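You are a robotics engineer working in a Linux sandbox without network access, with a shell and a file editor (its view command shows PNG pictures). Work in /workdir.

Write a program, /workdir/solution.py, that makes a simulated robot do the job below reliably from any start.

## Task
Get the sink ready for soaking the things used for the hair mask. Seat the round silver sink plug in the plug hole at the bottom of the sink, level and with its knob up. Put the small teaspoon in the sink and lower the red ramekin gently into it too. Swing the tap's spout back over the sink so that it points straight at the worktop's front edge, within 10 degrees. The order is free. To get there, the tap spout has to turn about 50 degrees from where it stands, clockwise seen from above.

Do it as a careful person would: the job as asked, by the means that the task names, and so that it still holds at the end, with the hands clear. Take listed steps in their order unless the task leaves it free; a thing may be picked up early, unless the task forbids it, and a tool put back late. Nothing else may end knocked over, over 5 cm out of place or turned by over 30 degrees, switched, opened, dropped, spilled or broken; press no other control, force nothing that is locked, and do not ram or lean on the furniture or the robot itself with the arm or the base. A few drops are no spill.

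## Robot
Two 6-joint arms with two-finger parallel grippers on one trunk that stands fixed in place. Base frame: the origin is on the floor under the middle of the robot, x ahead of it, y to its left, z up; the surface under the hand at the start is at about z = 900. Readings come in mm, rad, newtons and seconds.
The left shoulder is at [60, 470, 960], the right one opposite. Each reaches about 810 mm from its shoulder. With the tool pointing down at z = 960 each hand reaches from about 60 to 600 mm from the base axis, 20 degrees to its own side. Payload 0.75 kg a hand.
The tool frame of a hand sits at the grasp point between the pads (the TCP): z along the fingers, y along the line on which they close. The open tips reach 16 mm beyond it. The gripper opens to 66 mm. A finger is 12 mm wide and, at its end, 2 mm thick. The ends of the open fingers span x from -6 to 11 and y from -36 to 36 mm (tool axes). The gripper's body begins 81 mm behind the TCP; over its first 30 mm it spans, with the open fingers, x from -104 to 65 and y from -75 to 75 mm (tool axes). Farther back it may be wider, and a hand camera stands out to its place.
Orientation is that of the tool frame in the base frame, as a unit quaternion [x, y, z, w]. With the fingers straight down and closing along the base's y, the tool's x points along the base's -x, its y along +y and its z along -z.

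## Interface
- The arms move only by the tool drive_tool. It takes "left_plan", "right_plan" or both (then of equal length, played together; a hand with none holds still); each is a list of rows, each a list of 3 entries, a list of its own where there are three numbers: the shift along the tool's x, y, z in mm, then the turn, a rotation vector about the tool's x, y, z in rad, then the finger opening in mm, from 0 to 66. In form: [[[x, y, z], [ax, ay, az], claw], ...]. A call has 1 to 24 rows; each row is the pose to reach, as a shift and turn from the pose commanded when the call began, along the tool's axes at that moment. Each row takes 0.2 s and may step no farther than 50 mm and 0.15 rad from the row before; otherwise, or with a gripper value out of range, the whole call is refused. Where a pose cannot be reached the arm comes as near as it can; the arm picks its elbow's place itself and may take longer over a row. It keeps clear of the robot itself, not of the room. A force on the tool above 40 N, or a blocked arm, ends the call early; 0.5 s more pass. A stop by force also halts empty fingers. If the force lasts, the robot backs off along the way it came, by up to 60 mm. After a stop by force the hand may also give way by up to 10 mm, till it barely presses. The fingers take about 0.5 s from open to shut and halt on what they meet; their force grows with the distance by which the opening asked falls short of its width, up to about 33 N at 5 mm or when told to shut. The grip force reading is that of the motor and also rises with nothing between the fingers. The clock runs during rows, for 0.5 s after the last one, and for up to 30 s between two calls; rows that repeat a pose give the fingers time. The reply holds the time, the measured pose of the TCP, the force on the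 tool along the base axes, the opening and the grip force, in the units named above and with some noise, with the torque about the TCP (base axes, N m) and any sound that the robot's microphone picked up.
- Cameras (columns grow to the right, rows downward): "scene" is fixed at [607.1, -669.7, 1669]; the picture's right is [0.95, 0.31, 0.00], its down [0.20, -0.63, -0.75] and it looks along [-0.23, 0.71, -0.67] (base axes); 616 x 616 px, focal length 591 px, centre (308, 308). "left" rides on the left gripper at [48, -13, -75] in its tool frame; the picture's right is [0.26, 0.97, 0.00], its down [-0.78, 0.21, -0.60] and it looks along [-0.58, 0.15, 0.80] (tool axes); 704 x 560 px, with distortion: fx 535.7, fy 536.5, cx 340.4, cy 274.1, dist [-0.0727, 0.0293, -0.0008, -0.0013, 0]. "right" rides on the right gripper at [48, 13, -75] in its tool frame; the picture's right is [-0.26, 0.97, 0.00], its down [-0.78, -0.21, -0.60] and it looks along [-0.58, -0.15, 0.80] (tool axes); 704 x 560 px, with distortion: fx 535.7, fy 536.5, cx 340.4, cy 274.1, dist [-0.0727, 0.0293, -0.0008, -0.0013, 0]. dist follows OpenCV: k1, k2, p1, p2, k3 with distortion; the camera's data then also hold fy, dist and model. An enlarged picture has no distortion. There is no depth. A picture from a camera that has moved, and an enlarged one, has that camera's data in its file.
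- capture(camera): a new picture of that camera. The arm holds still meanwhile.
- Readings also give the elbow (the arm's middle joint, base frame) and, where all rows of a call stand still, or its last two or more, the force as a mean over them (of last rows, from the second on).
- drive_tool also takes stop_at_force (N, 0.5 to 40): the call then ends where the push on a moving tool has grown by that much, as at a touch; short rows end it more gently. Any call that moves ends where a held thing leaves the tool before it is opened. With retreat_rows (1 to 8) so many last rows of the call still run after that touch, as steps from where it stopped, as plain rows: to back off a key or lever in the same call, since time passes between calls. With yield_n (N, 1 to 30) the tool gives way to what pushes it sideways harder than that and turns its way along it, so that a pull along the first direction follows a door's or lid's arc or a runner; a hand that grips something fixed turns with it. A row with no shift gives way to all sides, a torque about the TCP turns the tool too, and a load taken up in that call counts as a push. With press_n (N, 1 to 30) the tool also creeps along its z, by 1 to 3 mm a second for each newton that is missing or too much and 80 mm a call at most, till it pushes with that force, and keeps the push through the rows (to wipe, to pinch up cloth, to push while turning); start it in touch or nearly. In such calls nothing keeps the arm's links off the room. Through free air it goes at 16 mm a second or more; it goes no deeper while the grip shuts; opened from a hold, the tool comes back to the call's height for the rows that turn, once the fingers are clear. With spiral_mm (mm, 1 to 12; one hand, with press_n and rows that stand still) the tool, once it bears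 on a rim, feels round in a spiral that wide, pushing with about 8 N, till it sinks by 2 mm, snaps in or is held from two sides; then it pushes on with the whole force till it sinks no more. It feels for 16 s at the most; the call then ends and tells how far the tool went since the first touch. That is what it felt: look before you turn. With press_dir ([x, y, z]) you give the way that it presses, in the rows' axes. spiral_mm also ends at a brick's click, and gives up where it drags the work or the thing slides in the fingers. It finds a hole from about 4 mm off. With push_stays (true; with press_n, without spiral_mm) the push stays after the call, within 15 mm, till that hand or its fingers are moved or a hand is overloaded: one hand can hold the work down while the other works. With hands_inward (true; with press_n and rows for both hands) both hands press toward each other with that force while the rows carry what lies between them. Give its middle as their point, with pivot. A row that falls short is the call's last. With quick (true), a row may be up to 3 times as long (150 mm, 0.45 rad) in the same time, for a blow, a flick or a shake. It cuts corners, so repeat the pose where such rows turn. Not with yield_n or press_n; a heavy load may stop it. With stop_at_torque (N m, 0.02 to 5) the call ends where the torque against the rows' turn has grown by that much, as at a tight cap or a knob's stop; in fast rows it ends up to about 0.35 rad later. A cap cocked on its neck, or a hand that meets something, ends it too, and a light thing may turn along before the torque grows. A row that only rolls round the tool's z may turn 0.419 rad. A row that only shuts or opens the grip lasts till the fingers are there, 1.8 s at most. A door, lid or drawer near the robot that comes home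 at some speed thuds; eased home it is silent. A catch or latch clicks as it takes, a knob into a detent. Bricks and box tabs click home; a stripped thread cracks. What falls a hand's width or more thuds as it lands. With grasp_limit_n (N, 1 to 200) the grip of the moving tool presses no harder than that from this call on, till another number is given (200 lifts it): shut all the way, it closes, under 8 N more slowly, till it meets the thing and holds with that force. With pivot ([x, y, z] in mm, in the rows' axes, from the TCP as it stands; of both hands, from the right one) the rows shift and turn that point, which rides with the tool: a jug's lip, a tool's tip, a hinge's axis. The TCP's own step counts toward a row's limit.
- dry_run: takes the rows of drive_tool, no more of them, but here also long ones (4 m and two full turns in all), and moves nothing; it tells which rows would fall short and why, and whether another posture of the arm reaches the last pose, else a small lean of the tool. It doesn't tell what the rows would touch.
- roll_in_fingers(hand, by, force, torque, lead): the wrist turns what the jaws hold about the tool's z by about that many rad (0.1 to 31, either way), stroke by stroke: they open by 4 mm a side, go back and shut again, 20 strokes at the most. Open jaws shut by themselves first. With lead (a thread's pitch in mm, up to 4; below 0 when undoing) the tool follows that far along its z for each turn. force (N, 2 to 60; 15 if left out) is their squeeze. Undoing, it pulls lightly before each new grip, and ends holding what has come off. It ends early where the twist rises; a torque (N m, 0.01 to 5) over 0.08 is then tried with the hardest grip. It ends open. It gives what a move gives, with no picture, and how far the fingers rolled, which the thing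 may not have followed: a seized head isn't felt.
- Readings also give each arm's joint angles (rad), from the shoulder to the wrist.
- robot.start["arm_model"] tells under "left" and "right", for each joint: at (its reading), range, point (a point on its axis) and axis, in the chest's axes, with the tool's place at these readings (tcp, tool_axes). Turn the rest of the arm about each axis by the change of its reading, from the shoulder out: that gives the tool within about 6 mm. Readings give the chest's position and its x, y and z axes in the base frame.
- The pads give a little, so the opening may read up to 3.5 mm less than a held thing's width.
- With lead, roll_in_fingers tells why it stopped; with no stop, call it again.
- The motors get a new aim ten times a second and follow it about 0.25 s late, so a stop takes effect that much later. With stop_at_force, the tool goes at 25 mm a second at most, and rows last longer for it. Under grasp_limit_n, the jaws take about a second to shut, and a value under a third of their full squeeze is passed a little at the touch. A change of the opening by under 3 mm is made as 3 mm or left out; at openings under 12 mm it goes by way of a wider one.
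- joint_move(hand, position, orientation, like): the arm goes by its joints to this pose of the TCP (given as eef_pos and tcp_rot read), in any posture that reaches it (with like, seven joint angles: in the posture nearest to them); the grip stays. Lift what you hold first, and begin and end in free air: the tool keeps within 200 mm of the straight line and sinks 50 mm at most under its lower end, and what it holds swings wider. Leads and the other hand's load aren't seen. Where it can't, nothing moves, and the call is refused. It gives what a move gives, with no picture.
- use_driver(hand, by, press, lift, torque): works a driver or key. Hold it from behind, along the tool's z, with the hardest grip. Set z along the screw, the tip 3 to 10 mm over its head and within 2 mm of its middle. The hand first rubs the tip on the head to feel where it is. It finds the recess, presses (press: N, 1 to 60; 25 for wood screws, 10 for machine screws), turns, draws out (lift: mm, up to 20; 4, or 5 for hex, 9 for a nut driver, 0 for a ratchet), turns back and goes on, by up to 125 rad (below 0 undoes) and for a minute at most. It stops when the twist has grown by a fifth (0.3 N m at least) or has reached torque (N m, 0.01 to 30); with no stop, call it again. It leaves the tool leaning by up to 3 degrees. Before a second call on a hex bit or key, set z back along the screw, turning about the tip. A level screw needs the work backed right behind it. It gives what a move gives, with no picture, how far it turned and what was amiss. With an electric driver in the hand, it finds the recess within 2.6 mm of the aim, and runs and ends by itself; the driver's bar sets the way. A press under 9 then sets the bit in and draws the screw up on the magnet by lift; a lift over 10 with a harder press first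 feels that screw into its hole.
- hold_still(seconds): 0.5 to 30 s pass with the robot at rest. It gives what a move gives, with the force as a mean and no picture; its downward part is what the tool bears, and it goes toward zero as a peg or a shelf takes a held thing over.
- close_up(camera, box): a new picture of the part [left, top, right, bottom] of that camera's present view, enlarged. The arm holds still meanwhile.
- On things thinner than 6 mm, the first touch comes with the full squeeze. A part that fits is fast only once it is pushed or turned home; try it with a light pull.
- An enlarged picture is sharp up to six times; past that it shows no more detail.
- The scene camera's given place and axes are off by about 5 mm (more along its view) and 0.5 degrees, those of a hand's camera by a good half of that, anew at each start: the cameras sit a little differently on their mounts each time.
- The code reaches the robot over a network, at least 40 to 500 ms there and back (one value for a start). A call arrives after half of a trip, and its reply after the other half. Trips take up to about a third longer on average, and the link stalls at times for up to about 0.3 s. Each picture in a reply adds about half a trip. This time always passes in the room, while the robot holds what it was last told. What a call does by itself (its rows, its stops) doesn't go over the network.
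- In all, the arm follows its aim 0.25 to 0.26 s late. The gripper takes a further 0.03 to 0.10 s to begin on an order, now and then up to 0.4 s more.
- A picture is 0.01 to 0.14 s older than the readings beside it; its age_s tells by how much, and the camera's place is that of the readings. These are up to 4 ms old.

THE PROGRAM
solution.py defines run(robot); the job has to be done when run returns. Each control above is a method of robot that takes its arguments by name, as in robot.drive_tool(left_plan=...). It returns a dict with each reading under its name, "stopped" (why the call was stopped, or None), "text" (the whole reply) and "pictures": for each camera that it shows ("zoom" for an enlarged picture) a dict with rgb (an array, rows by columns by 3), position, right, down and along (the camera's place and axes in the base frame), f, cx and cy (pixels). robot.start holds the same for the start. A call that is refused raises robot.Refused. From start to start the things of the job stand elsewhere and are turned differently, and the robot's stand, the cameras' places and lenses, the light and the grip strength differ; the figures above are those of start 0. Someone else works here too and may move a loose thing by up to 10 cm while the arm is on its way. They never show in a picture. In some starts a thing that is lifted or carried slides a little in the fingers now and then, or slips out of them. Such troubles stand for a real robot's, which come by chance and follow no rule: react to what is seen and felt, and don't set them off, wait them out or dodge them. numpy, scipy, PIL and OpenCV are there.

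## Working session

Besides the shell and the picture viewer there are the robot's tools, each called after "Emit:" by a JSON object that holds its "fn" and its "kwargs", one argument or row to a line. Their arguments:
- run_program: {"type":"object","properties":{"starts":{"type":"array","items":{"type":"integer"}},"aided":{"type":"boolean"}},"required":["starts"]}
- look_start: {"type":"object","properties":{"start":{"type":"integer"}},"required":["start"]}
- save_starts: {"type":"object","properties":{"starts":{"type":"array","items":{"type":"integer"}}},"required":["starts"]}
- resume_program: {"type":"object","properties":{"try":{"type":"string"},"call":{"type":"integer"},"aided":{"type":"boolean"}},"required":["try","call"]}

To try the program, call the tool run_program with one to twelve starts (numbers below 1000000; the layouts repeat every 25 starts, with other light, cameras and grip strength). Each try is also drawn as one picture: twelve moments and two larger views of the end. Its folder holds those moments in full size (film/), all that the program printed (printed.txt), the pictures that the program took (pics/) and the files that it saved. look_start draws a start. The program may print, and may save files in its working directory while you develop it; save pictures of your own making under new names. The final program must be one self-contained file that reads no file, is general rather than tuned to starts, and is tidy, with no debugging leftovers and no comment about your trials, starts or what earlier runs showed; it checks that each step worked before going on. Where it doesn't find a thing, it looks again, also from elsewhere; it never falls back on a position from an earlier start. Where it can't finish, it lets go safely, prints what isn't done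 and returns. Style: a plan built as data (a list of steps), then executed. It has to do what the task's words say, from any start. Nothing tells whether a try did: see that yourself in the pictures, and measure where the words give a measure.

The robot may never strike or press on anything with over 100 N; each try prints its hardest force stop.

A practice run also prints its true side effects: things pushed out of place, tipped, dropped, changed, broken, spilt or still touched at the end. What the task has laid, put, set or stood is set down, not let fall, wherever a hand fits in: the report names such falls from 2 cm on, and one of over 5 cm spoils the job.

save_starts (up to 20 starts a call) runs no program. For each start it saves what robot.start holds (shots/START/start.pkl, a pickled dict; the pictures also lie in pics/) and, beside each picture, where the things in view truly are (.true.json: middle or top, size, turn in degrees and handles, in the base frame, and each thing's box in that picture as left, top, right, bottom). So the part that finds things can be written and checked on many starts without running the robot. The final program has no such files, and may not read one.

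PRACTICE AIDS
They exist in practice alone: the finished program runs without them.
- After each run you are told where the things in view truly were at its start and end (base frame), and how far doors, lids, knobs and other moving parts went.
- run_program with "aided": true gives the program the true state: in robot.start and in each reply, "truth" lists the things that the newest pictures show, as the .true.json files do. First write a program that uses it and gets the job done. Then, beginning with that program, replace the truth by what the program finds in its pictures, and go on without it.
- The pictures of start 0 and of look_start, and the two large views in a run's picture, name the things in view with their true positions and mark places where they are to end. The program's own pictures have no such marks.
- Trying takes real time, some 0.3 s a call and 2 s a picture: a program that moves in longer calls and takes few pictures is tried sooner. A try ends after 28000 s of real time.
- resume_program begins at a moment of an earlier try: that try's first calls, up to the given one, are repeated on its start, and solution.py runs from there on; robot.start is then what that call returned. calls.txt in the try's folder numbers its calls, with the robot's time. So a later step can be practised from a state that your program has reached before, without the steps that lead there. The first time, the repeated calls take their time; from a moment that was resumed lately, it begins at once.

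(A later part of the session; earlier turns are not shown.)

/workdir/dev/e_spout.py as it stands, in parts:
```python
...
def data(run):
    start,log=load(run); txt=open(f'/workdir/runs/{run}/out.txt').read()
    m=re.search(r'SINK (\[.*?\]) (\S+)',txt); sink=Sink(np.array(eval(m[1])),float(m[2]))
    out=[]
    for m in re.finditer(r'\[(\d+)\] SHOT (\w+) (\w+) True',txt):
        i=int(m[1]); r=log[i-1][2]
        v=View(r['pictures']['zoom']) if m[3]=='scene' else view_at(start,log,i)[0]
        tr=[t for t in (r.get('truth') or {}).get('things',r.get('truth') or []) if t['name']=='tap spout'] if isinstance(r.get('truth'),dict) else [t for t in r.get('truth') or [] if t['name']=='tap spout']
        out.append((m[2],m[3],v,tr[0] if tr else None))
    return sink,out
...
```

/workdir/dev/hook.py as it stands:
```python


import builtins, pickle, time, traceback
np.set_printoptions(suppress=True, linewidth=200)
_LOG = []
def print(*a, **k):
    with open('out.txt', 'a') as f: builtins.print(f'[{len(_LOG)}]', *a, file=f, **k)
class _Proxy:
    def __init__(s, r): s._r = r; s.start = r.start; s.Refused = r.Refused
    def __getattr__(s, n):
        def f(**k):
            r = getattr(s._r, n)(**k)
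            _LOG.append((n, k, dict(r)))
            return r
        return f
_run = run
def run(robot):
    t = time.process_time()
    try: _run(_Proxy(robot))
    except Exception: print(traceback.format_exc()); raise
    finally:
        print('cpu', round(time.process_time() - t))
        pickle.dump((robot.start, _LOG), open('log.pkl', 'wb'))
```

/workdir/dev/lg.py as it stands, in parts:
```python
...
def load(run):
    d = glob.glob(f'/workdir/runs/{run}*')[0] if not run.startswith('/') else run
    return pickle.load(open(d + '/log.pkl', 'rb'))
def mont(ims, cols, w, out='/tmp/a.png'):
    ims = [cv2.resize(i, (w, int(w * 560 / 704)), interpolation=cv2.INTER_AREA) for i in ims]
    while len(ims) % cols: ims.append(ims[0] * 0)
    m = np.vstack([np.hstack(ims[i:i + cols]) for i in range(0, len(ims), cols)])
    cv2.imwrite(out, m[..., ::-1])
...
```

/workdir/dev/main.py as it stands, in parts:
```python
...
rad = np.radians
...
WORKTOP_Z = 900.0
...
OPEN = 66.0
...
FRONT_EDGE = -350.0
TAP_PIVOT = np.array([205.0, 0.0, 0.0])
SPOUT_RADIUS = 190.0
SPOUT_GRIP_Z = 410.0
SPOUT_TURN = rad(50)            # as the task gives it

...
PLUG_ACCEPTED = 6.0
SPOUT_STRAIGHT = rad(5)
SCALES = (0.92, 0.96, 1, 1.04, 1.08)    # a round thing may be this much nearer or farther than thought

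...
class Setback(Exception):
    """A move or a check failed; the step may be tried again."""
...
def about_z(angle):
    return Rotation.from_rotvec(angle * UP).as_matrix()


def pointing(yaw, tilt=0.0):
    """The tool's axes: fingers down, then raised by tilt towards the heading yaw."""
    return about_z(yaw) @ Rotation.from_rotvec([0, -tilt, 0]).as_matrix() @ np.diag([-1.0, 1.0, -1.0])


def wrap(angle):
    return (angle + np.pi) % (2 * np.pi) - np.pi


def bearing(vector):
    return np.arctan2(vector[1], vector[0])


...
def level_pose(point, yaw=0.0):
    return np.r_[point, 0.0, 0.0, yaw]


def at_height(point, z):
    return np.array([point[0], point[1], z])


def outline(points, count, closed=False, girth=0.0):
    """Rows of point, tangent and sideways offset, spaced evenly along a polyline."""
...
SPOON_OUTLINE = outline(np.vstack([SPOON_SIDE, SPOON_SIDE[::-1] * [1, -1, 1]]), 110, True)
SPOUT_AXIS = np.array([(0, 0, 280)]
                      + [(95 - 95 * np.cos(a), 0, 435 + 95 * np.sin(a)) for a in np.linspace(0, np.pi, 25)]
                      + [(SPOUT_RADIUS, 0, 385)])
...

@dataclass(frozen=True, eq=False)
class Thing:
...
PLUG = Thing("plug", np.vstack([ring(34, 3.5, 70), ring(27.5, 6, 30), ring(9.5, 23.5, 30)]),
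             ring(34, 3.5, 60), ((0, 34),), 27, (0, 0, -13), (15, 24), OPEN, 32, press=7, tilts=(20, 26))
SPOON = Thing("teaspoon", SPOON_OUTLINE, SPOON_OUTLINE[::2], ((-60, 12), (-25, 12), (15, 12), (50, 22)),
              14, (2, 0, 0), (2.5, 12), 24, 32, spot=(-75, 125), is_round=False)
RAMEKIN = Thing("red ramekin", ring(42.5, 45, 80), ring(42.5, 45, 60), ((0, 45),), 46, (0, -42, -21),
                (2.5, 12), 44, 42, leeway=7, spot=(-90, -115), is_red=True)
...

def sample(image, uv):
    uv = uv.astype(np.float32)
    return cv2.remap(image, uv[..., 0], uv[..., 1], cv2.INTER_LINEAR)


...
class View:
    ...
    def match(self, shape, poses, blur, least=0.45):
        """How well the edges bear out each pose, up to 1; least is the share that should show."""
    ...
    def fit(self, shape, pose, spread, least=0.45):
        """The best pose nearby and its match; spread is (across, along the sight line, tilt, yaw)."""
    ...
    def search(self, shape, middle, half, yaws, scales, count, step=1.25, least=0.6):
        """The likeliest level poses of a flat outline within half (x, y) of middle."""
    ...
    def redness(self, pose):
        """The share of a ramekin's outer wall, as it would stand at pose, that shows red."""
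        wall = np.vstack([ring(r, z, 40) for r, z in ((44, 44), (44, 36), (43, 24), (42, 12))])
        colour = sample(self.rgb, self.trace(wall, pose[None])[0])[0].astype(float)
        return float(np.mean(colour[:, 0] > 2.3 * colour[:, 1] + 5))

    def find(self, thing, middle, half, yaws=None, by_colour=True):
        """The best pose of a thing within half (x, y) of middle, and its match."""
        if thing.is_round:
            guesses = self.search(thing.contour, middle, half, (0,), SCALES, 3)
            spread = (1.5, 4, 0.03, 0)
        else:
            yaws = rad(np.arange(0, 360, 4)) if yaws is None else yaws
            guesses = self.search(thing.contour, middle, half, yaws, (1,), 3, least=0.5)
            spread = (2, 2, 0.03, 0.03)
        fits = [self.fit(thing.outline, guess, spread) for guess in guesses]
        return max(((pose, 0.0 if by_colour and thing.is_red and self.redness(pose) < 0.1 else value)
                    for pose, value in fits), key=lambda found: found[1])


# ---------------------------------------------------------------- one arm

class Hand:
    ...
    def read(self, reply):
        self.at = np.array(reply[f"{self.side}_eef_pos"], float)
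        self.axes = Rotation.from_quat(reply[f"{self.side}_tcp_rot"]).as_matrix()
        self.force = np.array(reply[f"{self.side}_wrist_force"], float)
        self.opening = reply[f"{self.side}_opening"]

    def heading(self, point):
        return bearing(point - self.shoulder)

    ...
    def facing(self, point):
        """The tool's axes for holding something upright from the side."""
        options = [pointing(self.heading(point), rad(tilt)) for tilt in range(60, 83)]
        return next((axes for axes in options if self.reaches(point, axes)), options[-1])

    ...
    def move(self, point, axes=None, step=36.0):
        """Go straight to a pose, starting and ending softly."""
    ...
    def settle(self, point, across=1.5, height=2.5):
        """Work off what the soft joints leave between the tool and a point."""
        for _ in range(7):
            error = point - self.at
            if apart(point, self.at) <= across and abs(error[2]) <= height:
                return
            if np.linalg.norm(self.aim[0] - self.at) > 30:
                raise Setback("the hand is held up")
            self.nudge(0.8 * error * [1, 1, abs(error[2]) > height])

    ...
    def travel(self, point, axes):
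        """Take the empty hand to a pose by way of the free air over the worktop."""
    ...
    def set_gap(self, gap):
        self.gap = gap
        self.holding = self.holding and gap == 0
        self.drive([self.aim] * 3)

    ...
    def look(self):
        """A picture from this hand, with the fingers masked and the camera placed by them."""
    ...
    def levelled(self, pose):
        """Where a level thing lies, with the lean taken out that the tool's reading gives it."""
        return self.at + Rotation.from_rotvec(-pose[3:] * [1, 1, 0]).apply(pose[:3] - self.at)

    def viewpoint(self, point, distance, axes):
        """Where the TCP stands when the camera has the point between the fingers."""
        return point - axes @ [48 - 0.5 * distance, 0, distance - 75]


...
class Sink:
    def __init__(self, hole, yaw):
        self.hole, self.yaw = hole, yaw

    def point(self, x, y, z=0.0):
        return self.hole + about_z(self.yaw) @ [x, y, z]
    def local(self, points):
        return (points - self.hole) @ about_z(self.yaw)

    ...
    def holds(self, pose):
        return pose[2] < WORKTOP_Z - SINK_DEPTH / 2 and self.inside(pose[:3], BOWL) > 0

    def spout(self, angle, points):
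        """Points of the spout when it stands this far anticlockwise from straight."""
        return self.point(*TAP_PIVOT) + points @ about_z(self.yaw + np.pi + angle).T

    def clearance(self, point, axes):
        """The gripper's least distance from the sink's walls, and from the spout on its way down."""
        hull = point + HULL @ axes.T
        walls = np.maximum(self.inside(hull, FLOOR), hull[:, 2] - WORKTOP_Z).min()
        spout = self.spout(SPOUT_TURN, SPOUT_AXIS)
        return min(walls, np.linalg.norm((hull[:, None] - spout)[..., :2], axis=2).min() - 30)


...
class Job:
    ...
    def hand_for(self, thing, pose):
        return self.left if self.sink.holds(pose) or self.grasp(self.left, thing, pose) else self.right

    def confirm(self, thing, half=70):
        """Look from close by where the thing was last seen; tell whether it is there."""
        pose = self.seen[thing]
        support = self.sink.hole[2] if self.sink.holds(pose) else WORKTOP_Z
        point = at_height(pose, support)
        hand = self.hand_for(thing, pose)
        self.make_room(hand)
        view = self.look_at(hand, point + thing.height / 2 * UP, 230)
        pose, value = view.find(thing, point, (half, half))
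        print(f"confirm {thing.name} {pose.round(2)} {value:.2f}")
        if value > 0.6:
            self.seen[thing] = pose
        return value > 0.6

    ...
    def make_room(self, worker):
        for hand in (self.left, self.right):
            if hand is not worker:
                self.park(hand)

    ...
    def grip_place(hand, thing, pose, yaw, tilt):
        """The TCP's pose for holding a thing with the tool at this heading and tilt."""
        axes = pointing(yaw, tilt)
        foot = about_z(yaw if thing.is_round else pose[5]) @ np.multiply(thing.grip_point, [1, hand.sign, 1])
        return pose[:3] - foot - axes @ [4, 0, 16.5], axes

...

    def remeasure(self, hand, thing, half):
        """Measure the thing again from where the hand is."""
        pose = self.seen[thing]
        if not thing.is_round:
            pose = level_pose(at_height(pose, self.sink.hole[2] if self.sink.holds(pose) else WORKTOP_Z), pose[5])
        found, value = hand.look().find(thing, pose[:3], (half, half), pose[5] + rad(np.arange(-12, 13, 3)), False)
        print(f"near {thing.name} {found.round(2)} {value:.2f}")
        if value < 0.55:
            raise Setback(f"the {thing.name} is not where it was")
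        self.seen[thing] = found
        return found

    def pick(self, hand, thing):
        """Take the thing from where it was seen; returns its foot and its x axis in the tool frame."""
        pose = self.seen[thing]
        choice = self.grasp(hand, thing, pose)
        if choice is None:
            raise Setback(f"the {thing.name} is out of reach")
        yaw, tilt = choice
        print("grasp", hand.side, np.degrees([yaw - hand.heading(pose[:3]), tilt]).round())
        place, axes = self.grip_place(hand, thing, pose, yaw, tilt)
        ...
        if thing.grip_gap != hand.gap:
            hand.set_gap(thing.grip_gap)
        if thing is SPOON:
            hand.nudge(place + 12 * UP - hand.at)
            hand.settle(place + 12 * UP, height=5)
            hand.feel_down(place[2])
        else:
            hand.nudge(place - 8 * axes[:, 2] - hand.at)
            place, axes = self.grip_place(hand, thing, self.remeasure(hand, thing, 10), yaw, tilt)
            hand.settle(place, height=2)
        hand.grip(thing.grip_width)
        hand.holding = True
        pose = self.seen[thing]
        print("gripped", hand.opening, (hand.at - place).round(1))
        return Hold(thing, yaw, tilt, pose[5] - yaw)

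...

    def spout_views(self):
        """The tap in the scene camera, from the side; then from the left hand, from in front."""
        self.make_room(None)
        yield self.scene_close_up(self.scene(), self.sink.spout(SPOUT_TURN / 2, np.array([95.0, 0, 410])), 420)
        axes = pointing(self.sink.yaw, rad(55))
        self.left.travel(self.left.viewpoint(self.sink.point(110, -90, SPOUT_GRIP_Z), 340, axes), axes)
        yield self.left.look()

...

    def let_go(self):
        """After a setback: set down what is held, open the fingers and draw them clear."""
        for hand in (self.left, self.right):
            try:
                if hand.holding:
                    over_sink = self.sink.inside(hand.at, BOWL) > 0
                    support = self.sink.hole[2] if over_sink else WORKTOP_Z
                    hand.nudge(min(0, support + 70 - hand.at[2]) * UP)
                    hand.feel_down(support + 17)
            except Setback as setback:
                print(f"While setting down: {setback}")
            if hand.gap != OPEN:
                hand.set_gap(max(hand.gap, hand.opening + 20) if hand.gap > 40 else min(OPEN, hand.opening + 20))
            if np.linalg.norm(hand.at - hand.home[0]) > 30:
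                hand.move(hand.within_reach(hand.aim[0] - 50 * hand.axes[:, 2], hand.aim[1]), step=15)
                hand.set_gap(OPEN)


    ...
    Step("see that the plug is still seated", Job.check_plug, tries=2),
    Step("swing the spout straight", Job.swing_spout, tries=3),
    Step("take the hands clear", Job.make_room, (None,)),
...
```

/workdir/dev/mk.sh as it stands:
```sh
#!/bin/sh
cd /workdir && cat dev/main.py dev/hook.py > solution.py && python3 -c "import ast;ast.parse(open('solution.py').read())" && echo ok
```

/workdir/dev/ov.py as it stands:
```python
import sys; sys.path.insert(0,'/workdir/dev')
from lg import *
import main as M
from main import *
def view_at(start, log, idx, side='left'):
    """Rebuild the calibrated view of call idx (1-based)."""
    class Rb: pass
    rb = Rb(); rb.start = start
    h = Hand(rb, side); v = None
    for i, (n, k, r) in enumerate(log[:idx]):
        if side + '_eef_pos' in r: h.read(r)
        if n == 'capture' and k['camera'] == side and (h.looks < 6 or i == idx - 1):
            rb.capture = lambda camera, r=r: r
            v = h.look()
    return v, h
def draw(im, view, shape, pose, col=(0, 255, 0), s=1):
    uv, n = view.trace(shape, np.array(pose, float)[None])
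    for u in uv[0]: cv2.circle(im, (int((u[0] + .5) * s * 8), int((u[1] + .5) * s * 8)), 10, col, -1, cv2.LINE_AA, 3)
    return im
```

```bash
cd /workdir && python3 - <<'E'
s=open('dev/main.py').read()
a=s.index('    def spout_views(self):'); b=s.index('    def let_go(self):')
new='''    def view_spout(self, aslant):
        """The spout's angle and match in a picture taken this far off its supposed direction."""
        hand, sink = self.left, self.sink
        axes = pointing(sink.yaw + min(sink.spout_angle, rad(35)) - aslant, rad(55))
        hand.travel(hand.viewpoint(sink.spout(sink.spout_angle, [150, 0, 0]), 310, axes), axes)
        view, pivot = hand.look(), sink.point(*TAP_PIVOT)
        across = np.linalg.svd((pivot - view.eye)[None])[2][1:]
        poses = np.array([level_pose(pivot + shift @ across, sink.yaw + np.pi + sink.spout_angle + turn)
                          for shift in itertools.product(range(-54, 55, 6), repeat=2)
                          for turn in rad(np.arange(-14, 15, 2))])
        ranked = poses[np.argsort(-view.match(SPOUT_OUTLINE, poses, 5, least=0.8))]
        pose, value = best_of(view.fit(SPOUT_OUTLINE, guess, (4, 5, 0.03, 0.04), least=0.8)
                              for guess in ranked[:12:3])
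        camera_error = bearing(pose[:3] - view.eye) - bearing(pivot - view.eye)
        angle = wrap(pose[5] - np.pi - sink.yaw - camera_error)
        print(f"spout {np.degrees(angle):.1f} {(pose - level_pose(pivot)).round(2)} {value:.2f}")
        return angle, value

    def measure_spout(self):
        """Look till a picture bears out the supposed angle; aslant, since end-on the two legs merge."""
        for aslant in rad([35, 42, 50, 35, 42, 50]):
            supposed = self.sink.spout_angle
            angle, value = self.view_spout(aslant)
            self.sink.spout_angle = np.clip(angle, rad(-15), rad(65))
            if value > 0.55 and abs(angle - supposed) < rad(10):
                return angle
        raise Setback("the spout was not found")

    def turn_spout(self):
        """Grip the spout above its nozzle and lead it along its arc till it is straight."""
        hand, sink, grip = self.left, self.sink, [SPOUT_RADIUS, 0, 0]
        aim = sink.spout_angle
        point = sink.spout(aim, grip)
        before = point - 90 * about_z(hand.heading(point))[:, 0]
        hand.travel(before, hand.facing(before))
        hand.move(point, hand.facing(point), step=14)
        hand.settle(point, across=4, height=10)
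        hand.grip(SPOUT_WIDTH)
        slack = hand.at - point
        print("spout grip", hand.opening, slack.round(1))
        for _ in range(20):
            if abs(sink.spout_angle) < rad(1):
                break
            aim -= np.clip(sink.spout_angle, -rad(6), rad(6))
            point = sink.spout(aim, grip) + slack
            hand.move(point, hand.facing(point), step=8)
            if hand.opening < SPOUT_WIDTH[0] / 2:
                raise Setback("the spout slipped out of the fingers")
            sink.spout_angle = bearing(TAP_PIVOT - sink.local(hand.at - slack))
            print("swing", np.degrees([aim, sink.spout_angle]).round(1), hand.opening, (hand.at - point).round(1), hand.force)
            outward = about_z(sink.yaw + np.pi + aim)[:, 0]
            slack += 0.8 * ((hand.at - point) @ outward) * outward      # give way to the spout's own arc
        hand.move(hand.at, hand.axes)
        hand.set_gap(OPEN)
        after = hand.at - 70 * about_z(hand.heading(hand.at))[:, 0]
        hand.move(after, hand.facing(after), step=20)

    def swing_spout(self):
        self.make_room(self.left)
        if abs(self.measure_spout()) > SPOUT_STRAIGHT:
            self.turn_spout()
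            if abs(self.measure_spout()) > SPOUT_STRAIGHT:
                raise Setback("the spout is not straight yet")

'''
s=s[:a]+new+s[b:]
s=s.replace('''TAP_PIVOT = np.array([205.0, 0.0, 0.0])
SPOUT_RADIUS = 190.0
SPOUT_GRIP_Z = 410.0
''','''TAP_PIVOT = np.array([205.0, 0.0, 410.0])   # on the tap's axis, as high as the spout is gripped
SPOUT_RADIUS = 190.0
SPOUT_WIDTH = (12, 30)          # the openings that tell a good hold
''')
a=s.index('SPOUT_AXIS = np.array'); b=s.index('@dataclass(frozen=True, eq=False)')
s=s[:a]+'''SPOUT_AXIS = np.array([(0, 0, -130)]
                      + [(95 - 95 * np.cos(a), 0, 25 + 95 * np.sin(a)) for a in np.linspace(0, np.pi, 25)]
                      + [(SPOUT_RADIUS, 0, -25)])
SPOUT_OUTLINE = np.vstack([outline(SPOUT_AXIS, 70, girth=girth) for girth in (-10.3, 10.3)]
                          + [outline([(SPOUT_RADIUS, -9, -25), (SPOUT_RADIUS, 9, -25)], 6)])


'''+s[b:]
s=s.replace('''        self.hole, self.yaw = hole, yaw
''','''        self.hole, self.yaw = hole, yaw
        self.spout_angle = SPOUT_TURN
''')
s=s.replace("spout = self.spout(SPOUT_TURN, SPOUT_AXIS)","spout = self.spout(self.spout_angle, SPOUT_AXIS)")
s=s.replace('''def sample(image, uv):''','''def best_of(findings):
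    """The (pose, match) that matches best."""
    return max(findings, key=lambda finding: finding[1])


def sample(image, uv):''')
s=s.replace('Job.swing_spout, tries=3','Job.swing_spout, tries=4')
s=s.replace("SPOUT_STRAIGHT = rad(5)","SPOUT_STRAIGHT = rad(6)")
open('dev/main.py','w').write(s)
E
grep -n "" runs/014_start1/out.txt | sed -n '/ramekin/,+3p' | cut -c1-140 | head -40; python3 dev/lg.py 014_start1 102 118
```

```text
7:[20] survey [('teaspoon', array([285.5, 443. , 900. ,   0. ,   0. ,   4.6]), 0.86), ('plug', array([271.1, 144.2, 900. ,   0. ,   0. ,   0
8:[20] Done: look over the worktop
9:[22] confirm plug [275.59 146.18 899.39   0.    -0.01   0.  ] 0.88
10:[22] grasp left [ 0. 20.]
28:[104] confirm red ramekin [306.17 -96.95 902.84   0.03  -0.02   0.  ] 0.99
29:[104] grasp left [20. 20.]
30:[106] near red ramekin [ 308.08 -100.33  900.32   -0.02   -0.04    0.  ] 0.97
31:[108] near red ramekin [ 312.26 -104.11  896.25   -0.05   -0.05   -0.  ] 0.89
32:[111] near red ramekin [304.07 -97.89 902.9   -0.01  -0.01   0.  ] 0.73
33:[115] Setback while trying to lower the red ramekin into the sink: the hand is held up
34:[120] confirm red ramekin [305.54 -96.6  902.89   0.03  -0.02   0.  ] 0.97
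35:[120] grasp left [20. 20.]
36:[122] near red ramekin [ 308.63 -101.26  899.32   -0.02   -0.04    0.  ] 0.95
37:[124] near red ramekin [ 314.89 -106.62  893.52   -0.07   -0.06   -0.  ] 0.90
38:[127] near red ramekin [ 322.91 -114.07  889.64   -0.11   -0.04   -0.  ] 0.64
39:[130] gripped 4.6 [-0.7 -0.4  1.9]
42:[156] confirm red ramekin [486.74 165.54 732.14  -0.    -0.03  -0.  ] 0.99
43:[156] Done: lower the red ramekin into the sink
44:[160] seat plug [576.88 276.77 729.37   0.02  -0.    -0.  ] 0.89 rim [ 0.  -0.5  0. ] 0.89
45:[160] Done: see that the plug is still seated
102 l 5 d [ 2.8 -0.9 97.6] g 66 | at [432.9 385.3 977.3] y-13 t2 F [ 1  0 -8] op 65.9 
103 l 18 d [-412.4  -66.8   18.3] g 66 | at [ 257.7   13.2 1040.9] y-66 t19 F [-6 15 -7] op 65.9 
104 capture {'camera': 'left'}
105 l 5 d [ 87.9 -37.6 -65.8] g 66 | at [323.7 -54.7 974. ] y-47 t19 F [-11  21  -6] op 65.9 
106 capture {'camera': 'left'}
107 l 1 d [ 3.7 -5.   3.6] g 66 | at [327.5 -59.6 977.6] y-46 t19 F [-12  22  -6] op 65.9 
108 capture {'camera': 'left'}
109 l 3 d [0. 0. 0.] g 44 | at [328.7 -60.2 978.3] y-46 t20 F [-6 12 -2] op 43.9 
110 l 5 d [ 11.  -10.8 -36.9] g 44 | at [338.8 -70.6 941.3] y-46 t19 F [-10  21  -4] op 43.9 
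111 capture {'camera': 'left'}
112 l 1 d [-4.4  2.4  0.1] g 44 | at [338.  -69.1 933.9] y-46 t19 F [  8 -15   4] op 43.9 
113 l 1 d [-3.8  1.   5.5] g 44 | at [334.9 -69.5 932.3] y-46 t18 F [  8 -17   0] op 43.9 
114 l 1 d [-1.3  1.2  6.9] g 44 | at [333.9 -67.3 931.9] y-46 t18 F [  8 -19  -2] op 43.9 
115 l 1 d [-0.4 -0.7  7.1] g 44 | at [332.2 -65.  933.8] y-46 t17 F [ 0  0 -9] op 43.9 
116 l 3 d [0. 0. 0.] g 64 | at [331.6 -65.6 936.5] y-46 t17 F [ 5 -9 -4] op 63.8 
117 l 6 d [-10.5   7.2  48.3] g 64 | at [320.7 -58.3 983.9] y-46 t17 F [ 0  0 -8] op 63.8 
118 l 3 d [0. 0. 0.] g 66 | at [320.4 -58.4 984.9] y-46 t17 F [ 1  0 -7] op 63.8 
```

```bash
cd /workdir && cat > /tmp/n2.py <<'E'
import sys,re; sys.path.insert(0,'/workdir/dev')
from ov import *
run=sys.argv[1]; idx=[int(a) for a in sys.argv[2:]]
start,log=load(run); txt=open(f'/workdir/runs/{run}/out.txt').read()
ims=[]
for i in idx:
    m=re.search(rf'\[{i}\] (?:near|confirm) (.*?) \[(.*?)\]',txt)
    th={t.name:t for t in (PLUG,SPOON,RAMEKIN)}[m[1]]
    v,h=view_at(start,log,i,log[i-1][1]['camera']); im=v.rgb.copy()
    draw(im,v,th.outline,[float(x) for x in m[2].split()])
    cv2.putText(im,str(i),(5,30),0,1,(255,255,0),2); ims.append(im)
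mont(ims,3,640)
E
python3 /tmp/n2.py 014_start1 104 106 111 122 124 127
```

```text
(no output)
```

View /tmp/a.png

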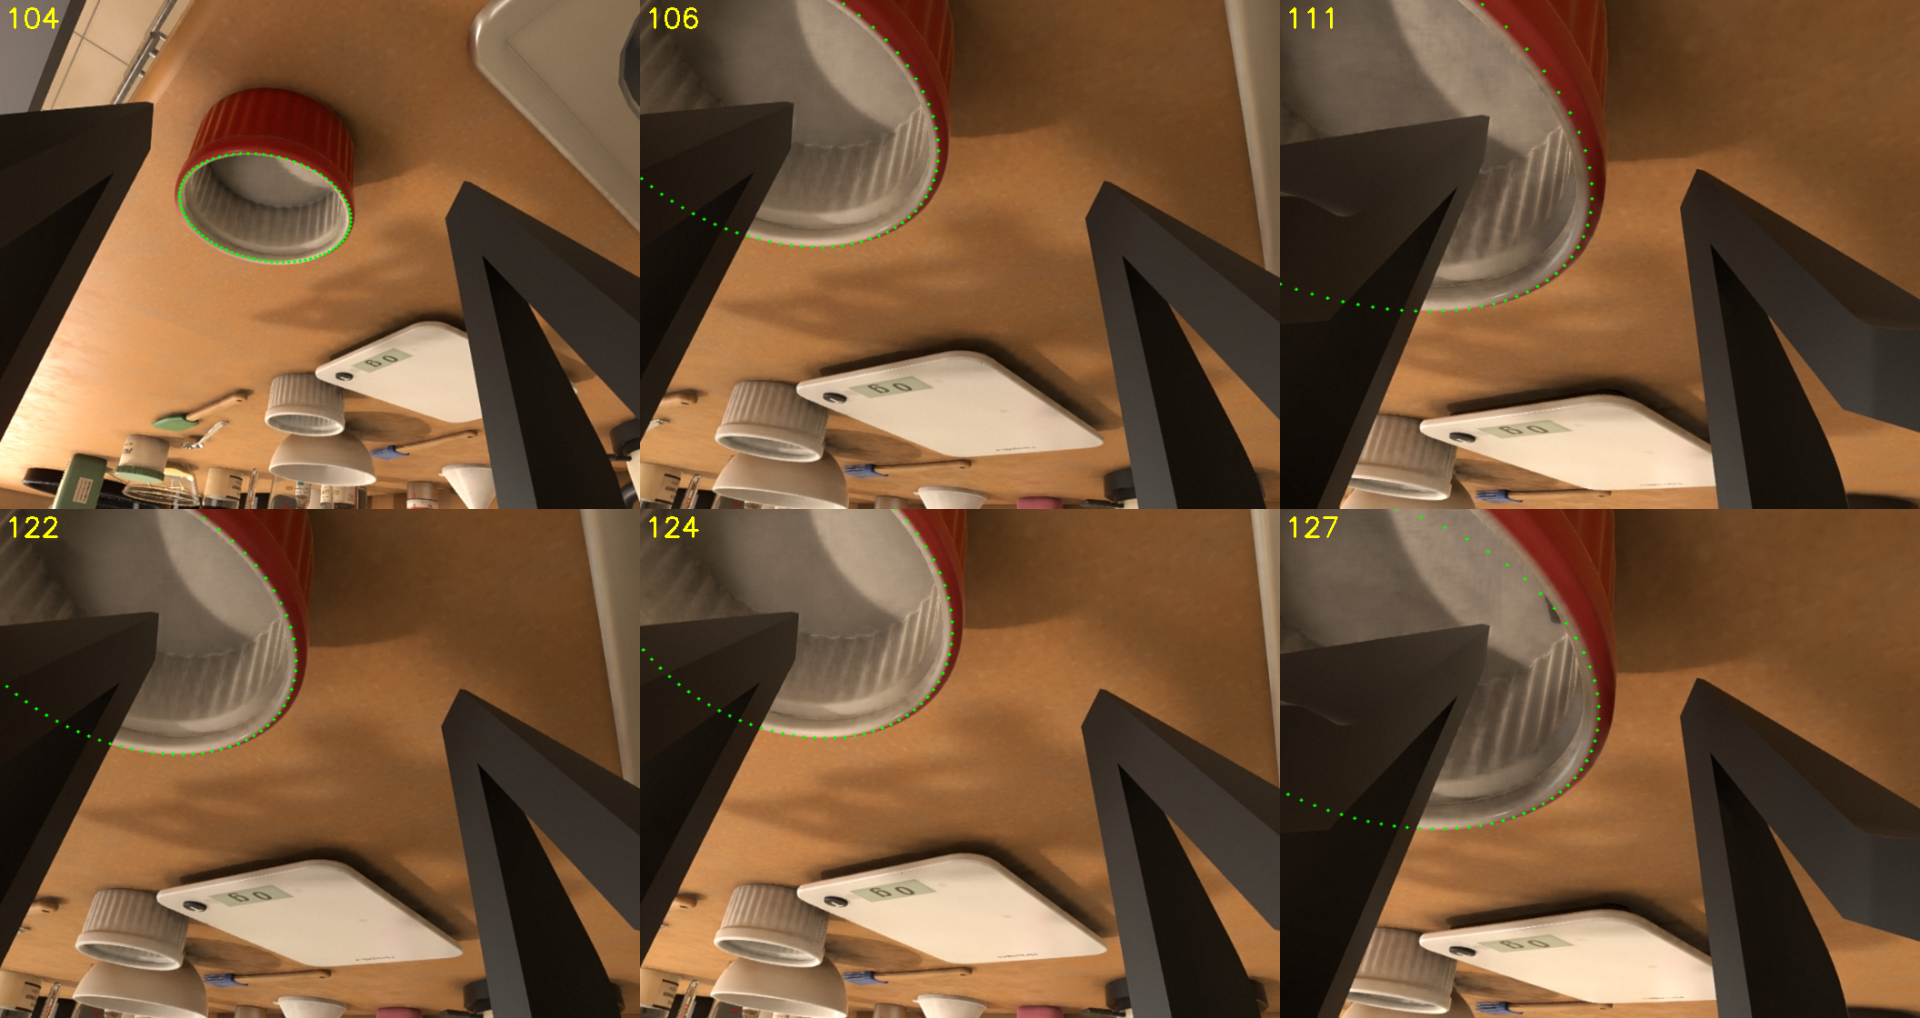

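```bash
cd /workdir && python3 - <<'E'
s=open('dev/main.py').read()
a=s.index('    def find(self, thing, middle, half'); b=s.index('# ---------------------------------------------------------------- one arm')
s=s[:a]+'''    def find(self, thing, middle, half, yaws=ALL_ROUND):
        """The best pose of a thing within half (x, y) of middle, and its match."""
        if thing.is_round:
            guesses = self.search(thing.contour, middle, half, (0,), SCALES, 3)
            spread = (1.5, 4, 0.03, 0)
        else:
            guesses = self.search(thing.contour, middle, half, yaws, (1,), 3, least=0.5)
            spread = (2, 2, 0.03, 0.03)
        fits = (self.fit(thing.outline, guess, spread) for guess in guesses)
        return best_of((pose, 0.0 if thing.is_red and self.redness(pose) < 0.1 else value) for pose, value in fits)

    def find_part(self, thing, middle, half):
        """The same for a round thing that shows only in part, and so cannot tell its distance."""
        guesses = self.search(thing.contour, middle, half, (0,), (1,), 3)
        return best_of(self.fit(thing.outline, guess, (1.5, 1, 0.02, 0)) for guess in guesses)


'''+s[b:]
s=s.replace('''SCALES = (0.92''','''ALL_ROUND = rad(np.arange(0, 360, 4))
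SCALES = (0.92''')
a=s.index('    def remeasure(self'); b=s.index('    def pick(self')
s=s[:a]+'''    def remeasure(self, hand, thing, half):
        """Measure the thing again from just before the fingers."""
        pose, view = self.seen[thing], hand.look()
        if thing is RAMEKIN:
            found, value = view.find_part(thing, pose[:3], (half, half))
        elif thing is SPOON:
            found, value = view.find(thing, self.sink.support(pose), (half, half), pose[5] + rad(np.arange(-12, 13, 3)))
        else:
            found, value = view.find(thing, pose[:3], (half, half))
        print(f"near {thing.name} {found.round(2)} {value:.2f}")
        if value < 0.55:
            raise Setback(f"the {thing.name} is not where it was")
        self.seen[thing] = found
        return found

'''+s[b:]
s=s.replace('''    def spout(self, angle, points):''','''    def support(self, pose):
        """The point under a thing, on the sink's floor or on the worktop."""
        return at_height(pose, self.hole[2] if self.holds(pose) else WORKTOP_Z)

    def spout(self, angle, points):''')
s=s.replace('''        pose = self.seen[thing]
        support = self.sink.hole[2] if self.sink.holds(pose) else WORKTOP_Z
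        point = at_height(pose, support)
        hand = self.hand_for(thing, pose)
''','''        point, hand = self.sink.support(self.seen[thing]), self.hand_for(thing, self.seen[thing])
''')
s=s.replace('''            place, axes = self.grip_place(hand, thing, self.remeasure(hand, thing, 10), yaw, tilt)
            hand.settle(place, height=2)
''','''            if thing is PLUG:
                place, axes = self.grip_place(hand, thing, self.remeasure(hand, thing, 10), yaw, tilt)
            hand.settle(place, across=0.6 * thing.leeway, height=0.8 * thing.leeway)
''')
s=s.replace("if np.linalg.norm(self.aim[0] - self.at) > 30:\n                raise","if np.linalg.norm(self.aim[0] - self.at) > 40:\n                raise")
open('dev/main.py','w').write(s)
E
cat > /tmp/n3.py <<'E'
import sys,re,glob,os; sys.path.insert(0,'/workdir/dev')
from ov import *
for d in sorted(glob.glob('/workdir/runs/014_*')+glob.glob('/workdir/runs/012_*')):
    run=os.path.basename(d); start,log=load(run); txt=open(d+'/out.txt').read(); pose=None
    for m in re.finditer(r'\[(\d+)\] (near|confirm) red ramekin \[(.*?)\] (\S+)',txt):
        old=np.array([float(x) for x in m[3].split()]); i=int(m[1])
        if m[2]=='confirm': pose=old; first=True; print(run,i,'confirm',old[:3].round(1),m[4]); continue
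        v,h=view_at(start,log,i,log[i-1][1]['camera'])
        pose,val=v.find_part(RAMEKIN,pose[:3],(30,30) if first else (15,15)); first=False
        print('     ',i,'old',old[:3].round(1),m[4],'new',pose[:3].round(1),'%.2f'%val,'op',h.opening)
E
python3 /tmp/n3.py
```

```text
012_start0 107 confirm [363.9 -99.6 903.8] 0.99
      109 old [395.1 -73.3 899.3] 0.14 new [392.  -75.6 903.8] 0.12 op 66.0
012_start0 113 confirm [302.1 -94.2 879.9] 0.00
012_start0 124 confirm [286.5 -94.  895.9] 0.99
      127 old [ 287.2 -101.4  890.9] 0.94 new [284.6 -95.4 895.7] 0.92 op 66.0
      130 old [ 289.  -104.8  890.2] 0.68 new [ 286.  -105.   892.7] 0.68 op 43.9
012_start0 154 confirm [488.9 164.9 732. ] 0.99
012_start18 99 confirm [290.1   7.7 900.9] 0.97
      101 old [286.9   9.  904.7] 0.78 new [288.4   7.7 900.9] 0.81 op 66.0
      104 old [287.3  12.9 905.1] 0.65 new [288.3  12.  903.7] 0.65 op 44.0
012_start18 128 confirm [487.4 215.7 734.5] 0.99
012_start28 115 confirm [412.5 -27.8 911.4] 0.98
      117 old [411.8 -34.  905.4] 0.94 new [403.1 -23.9 915.6] 0.88 op 66.0
      121 old [405.  -26.7 912.5] 0.84 new [403.1 -24.3 914.9] 0.81 op 66.0
      124 old [408.6 -30.6 906.8] 0.83 new [400.6 -23.5 914.4] 0.78 op 43.9
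012_start28 154 confirm [542.  215.2 736.5] 0.98
014_start1 104 confirm [306.2 -97.  902.8] 0.99
      106 old [ 308.1 -100.3  900.3] 0.97 new [304.8 -97.9 903.3] 0.97 op 65.9
      108 old [ 312.3 -104.1  896.2] 0.89 new [305.6 -98.7 902.9] 0.88 op 65.9
      111 old [304.1 -97.9 902.9] 0.73 new [303.6 -97.7 903.2] 0.73 op 43.9
014_start1 120 confirm [305.5 -96.6 902.9] 0.97
      122 old [ 308.6 -101.3  899.3] 0.95 new [304.5 -97.7 903.3] 0.95 op 63.8
      124 old [ 314.9 -106.6  893.5] 0.90 new [305.8 -98.5 902.7] 0.87 op 63.8
      127 old [ 322.9 -114.1  889.6] 0.64 new [304.9 -98.3 902.5] 0.71 op 43.9
014_start1 156 confirm [486.7 165.5 732.1] 0.99
014_start2 103 confirm [ 329.2 -118.4  903.8] 0.99
      105 old [ 337.  -124.   905.1] 0.96 new [ 336.8 -123.8  905.1] 0.97 op 66.0
      109 old [ 336.7 -124.6  906. ] 0.78 new [ 337.7 -125.3  905.7] 0.78 op 66.0
      112 old [ 340.7 -121.3  901.3] 0.68 new [ 340.8 -123.2  902.1] 0.67 op 43.9
014_start2 138 confirm [308.2 -47.4 891. ] 0.96
      141 old [309.7 -48.6 893.9] 0.81 new [308.1 -44.9 895.5] 0.82 op 66.0
      144 old [309.4 -46.7 894.4] 0.64 new [307.5 -46.4 895.3] 0.64 op 43.9
014_start2 172 confirm [485.8 167.5 733.2] 0.99
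014_start4 98 confirm [272.7  10.3 896. ] 0.99
      100 old [278.8   7.6 896.3] 0.91 new [277.6   8.8 897.4] 0.92 op 65.9
      104 old [275.3  16.7 907.7] 0.68 new [276.7   9.8 898.6] 0.68 op 65.9
      108 old [272.7  16.7 909. ] 0.79 new [275.5  10.9 899.6] 0.82 op 65.9
      111 old [276.   12.3 902.2] 0.74 new [276.6  11.2 900.7] 0.73 op 43.7
014_start4 141 confirm [485.6 115.5 731.7] 0.99
014_start5 112 confirm [ 346.  -142.4  903.7] 0.99
      114 old [ 341.2 -143.8  901.8] 0.74 new [ 343.3 -142.6  899. ] 0.76 op 66.1
      117 old [ 343.2 -140.1  898. ] 0.63 new [ 342.4 -143.9  900. ] 0.60 op 44.1
014_start5 146 confirm [300.  -66.8 900.9] 0.95
      148 old [303.4 -68.4 897. ] 0.96 new [296.4 -62.4 904.6] 0.93 op 65.8
      155 old [298.5 -63.6 902.2] 0.79 new [298.3 -65.8 901.5] 0.80 op 65.8
      158 old [298.8 -65.2 901.9] 0.74 new [298.4 -62.8 902.1] 0.73 op 43.8
014_start5 185 confirm [492.3 162.2 736.3] 0.98
014_start6 110 confirm [355.2 -68.3 907.2] 0.98
      112 old [357.4 -71.4 900.6] 0.88 new [346.8 -63.2 910.9] 0.85 op 66.0
      115 old [348.6 -62.8 906.4] 0.69 new [343.8 -59.5 910.2] 0.67 op 44.0
014_start6 145 confirm [494.8 157.5 738.3] 0.99
014_start7 111 confirm [281.4 -89.4 908. ] 0.97
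      113 old [281.  -93.6 906.2] 0.92 new [278.9 -89.7 909.5] 0.93 op 65.9
      117 old [281.8 -96.5 903.8] 0.89 new [278.3 -89.1 910.2] 0.86 op 65.9
      120 old [284.5 -97.  901.6] 0.81 new [276.9 -87.4 910.2] 0.77 op 43.8
014_start7 146 confirm [487.8 168.4 737.8] 0.99
```

```bash
cd /workdir && cat > /tmp/n4.py <<'E'
import sys,re,glob,os; sys.path.insert(0,'/workdir/dev')
from ov import *
for d in sorted(glob.glob('/workdir/runs/014_*')+glob.glob('/workdir/runs/012_*')):
    run=os.path.basename(d); start,log=load(run); txt=open(d+'/out.txt').read(); pose=None
    print(run, 'plug near', [re.split(r'\s+',m.strip())[2] for m in re.findall(r'near plug \[(.*?)\]',txt)][:3], 'set down', re.findall(r'set down (\[.*?\])',txt))
    for m in re.finditer(r'\[(\d+)\] (near|confirm) red ramekin \[(.*?)\] (\S+)',txt):
        old=np.array([float(x) for x in m[3].split()]); i=int(m[1])
        v,h=view_at(start,log,i,log[i-1][1]['camera'])
        if m[2]=='confirm':
            if float(m[4])<0.6: continue
            p,val=v.fit(RAMEKIN.outline,old,(2,3,0.05,0))
            pose=level_pose(h.levelled(p)); first=True; print('  ',i,'confirm',old[:3].round(1),m[4],'lev',h.levelled(old).round(1),pose[:3].round(1),np.degrees(p[3:5]).round(1)); continue
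        if h.opening<60: continue
        pose,val=v.find_part(RAMEKIN,pose[:3],(30,30) if first else (15,15)); first=False
        print('     ',i,'old',old[:3].round(1),m[4],'new',pose[:3].round(1),'%.2f'%val)
E
python3 /tmp/n4.py
```

```text
012_start0 plug near ['899.5', '898.81', '898.96'] set down ['[0.8 0.7 2.1]', '[ 1.   0.1 -0.6]', '[1.5 0.6 0.9]']
   107 confirm [363.9 -99.6 903.8] 0.99 lev [ 372.5 -101.4  905.8] [ 372.5 -100.8  906.5] [0.4 3. ]
      109 old [395.1 -73.3 899.3] 0.14 new [404.  -86.3 907.7] 0.14
   124 confirm [286.5 -94.  895.9] 0.99 lev [283.3 -98.8 898.1] [281.9 -98.6 897.9] [ 1.7 -1.8]
      127 old [ 287.2 -101.4  890.9] 0.94 new [283.8 -93.9 897.1] 0.91
   154 confirm [488.9 164.9 732. ] 0.99 lev [484.1 161.7 731.1] [484.1 161.2 731.2] [ 1.4 -1.8]
012_start18 plug near ['902.44', '902.28', '902.32'] set down ['[0.8 0.7 1.9]', '[-0.7 -0.3 -0.1]', '[1.6 1.  7.4]']
   99 confirm [290.1   7.7 900.9] 0.97 lev [291.8   7.7 901.2] [292.6   8.4 901.4] [-0.2  0.9]
      101 old [286.9   9.  904.7] 0.78 new [288.4   7.8 900.9] 0.81
   128 confirm [487.4 215.7 734.5] 0.99 lev [489.  214.1 735.4] [489.4 213.2 735.9] [0.9 0.7]
012_start28 plug near ['904.32', '903.77', '903.46'] set down ['[2.3 0.1 1.1]', '[-0.8  0.8 -4.9]', '[3.1 1.  5.1]']
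   115 confirm [412.5 -27.8 911.4] 0.98 lev [414.  -30.7 913.8] [413.5 -30.2 913.2] [0.9 0.4]
      117 old [411.8 -34.  905.4] 0.94 new [402.3 -22.8 916.6] 0.85
      121 old [405.  -26.7 912.5] 0.84 new [402.1 -23.1 916.1] 0.81
   154 confirm [542.  215.2 736.5] 0.98 lev [542.  215.2 736.5] [541.3 214.2 736.7] [ 0.4 -0.2]
014_start1 plug near ['901.55', '900.6', '900.94'] set down ['[1.9 0.1 0.8]', '[-0.7  0.7 -0.7]', '[ 1.3  1.2 -9.9]']
   104 confirm [306.2 -97.  902.8] 0.99 lev [ 303.4 -101.1  905.3] [ 302.6 -101.1  905.1] [ 1.8 -1.6]
      106 old [ 308.1 -100.3  900.3] 0.97 new [304.2 -97.5 903.9] 0.97
      108 old [ 312.3 -104.1  896.2] 0.89 new [304.8 -97.8 903.8] 0.86
   120 confirm [305.5 -96.6 902.9] 0.97 lev [ 303.1 -100.3  905.2] [ 303.1 -100.6  905. ] [ 1.8 -1.3]
      122 old [ 308.6 -101.3  899.3] 0.95 new [303.3 -96.8 904.4] 0.95
      124 old [ 314.9 -106.6  893.5] 0.90 new [304.2 -97.1 904.3] 0.84
   156 confirm [486.7 165.5 732.1] 0.99 lev [482.  165.5 730.4] [482.2 165.6 730.2] [-0.1 -1.7]
014_start2 plug near ['898.16', '898.97', '899.28'] set down ['[2.4 0.4 0.7]', '[-0.9  0.3  1.3]', '[ 3.6 -0.7  0.7]', '[ 1.9  0.6 -5.6]']
   103 confirm [ 329.2 -118.4  903.8] 0.99 lev [ 334.4 -123.7  902.8] [ 334.5 -124.   902.9] [1.8 1.8]
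      105 old [ 337.  -124.   905.1] 0.96 new [ 336.7 -123.7  905.1] 0.97
      109 old [ 336.7 -124.6  906. ] 0.78 new [ 337.8 -125.2  905.6] 0.78
   138 confirm [308.2 -47.4 891. ] 0.96 lev [306.5 -52.5 893.1] [306.2 -53.8 894.8] [ 2.4 -0.6]
      141 old [309.7 -48.6 893.9] 0.81 new [304.7 -46.3 897.7] 0.82
   172 confirm [485.8 167.5 733.2] 0.99 lev [487.3 163.  734.9] [488.1 162.3 736.5] [2.2 1.2]
014_start4 plug near ['896.67', '896.24', '897.45'] set down ['[ 3.7 -0.3  1.1]', '[0.2 0.3 2.6]', '[ 2.2 -2.4  2.7]']
   98 confirm [272.7  10.3 896. ] 0.99 lev [278.1  12.1 896.5] [278.6  12.7 896.7] [-0.8  2. ]
      100 old [278.8   7.6 896.3] 0.91 new [277.5   9.1 897.7] 0.91
      104 old [275.3  16.7 907.7] 0.68 new [276.2   9.9 899. ] 0.72
      108 old [272.7  16.7 909. ] 0.79 new [275.2  10.7 899.6] 0.82
   141 confirm [485.6 115.5 731.7] 0.99 lev [488.7 110.8 734.1] [489.5 110.6 734.9] [1.9 1.5]
014_start5 plug near ['902.23', '901.59', '901.66'] set down ['[ 3.9 -0.8 -2. ]', '[ 0.1  0.9 -3. ]', '[ 0.3  1.5 -3.1]', '[ 4.2  1.4 -0.6]']
   112 confirm [ 346.  -142.4  903.7] 0.99 lev [ 342.6 -144.1  902.2] [ 342.4 -143.9  902.2] [ 0.5 -1.3]
      114 old [ 341.2 -143.8  901.8] 0.74 new [ 343.6 -142.6  898.8] 0.76
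   146 confirm [300.  -66.8 900.9] 0.95 lev [300.  -68.4 901.9] [299.6 -67.8 901.9] [ 0.4 -0. ]
      148 old [303.4 -68.4 897. ] 0.96 new [298.3 -63.7 902.7] 0.93
      155 old [298.5 -63.6 902.2] 0.79 new [299.2 -66.6 900.4] 0.81
   185 confirm [492.3 162.2 736.3] 0.98 lev [492.3 165.4 735.5] [491.7 167.1 734.1] [-2.  -0.4]
014_start6 plug near ['902.06', '902.31', '901.48'] set down ['[ 1.4 -0.3  0.2]', '[ 0.1  0.2 -2.6]', '[4.3 0.4 5. ]']
   110 confirm [355.2 -68.3 907.2] 0.98 lev [350.7 -69.8 906.7] [349.9 -69.5 905.6] [ 0.3 -2.2]
      112 old [357.4 -71.4 900.6] 0.88 new [352.3 -67.4 905.5] 0.88
   145 confirm [494.8 157.5 738.3] 0.99 lev [489.5 157.5 736.5] [489.8 159.3 733.8] [-1.  -1.8]
014_start7 plug near ['902.08', '901.96', '901.97'] set down ['[ 2.3 -1.6  0.9]', '[-0.4  0.6 -2.5]', '[ 2.4  2.1 -0.6]']
   111 confirm [281.4 -89.4 908. ] 0.97 lev [282.9 -92.4 910.3] [283.7 -91.5 910.8] [1.  1.2]
      113 old [281.  -93.6 906.2] 0.92 new [279.1 -91.2 908.6] 0.91
      117 old [281.8 -96.5 903.8] 0.89 new [278.8 -90.  909.3] 0.86
   146 confirm [487.8 168.4 737.8] 0.99 lev [489.3 171.5 737.7] [489.3 172.  737.1] [-1.5  0.5]
```

```bash
cd /workdir && sed -i 's/view.find_part(thing, pose\[:3\], (half, half))/view.find_part(thing, self.sink.support(pose), (half, half))/' dev/main.py && dev/mk.sh
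```

```text
ok
```

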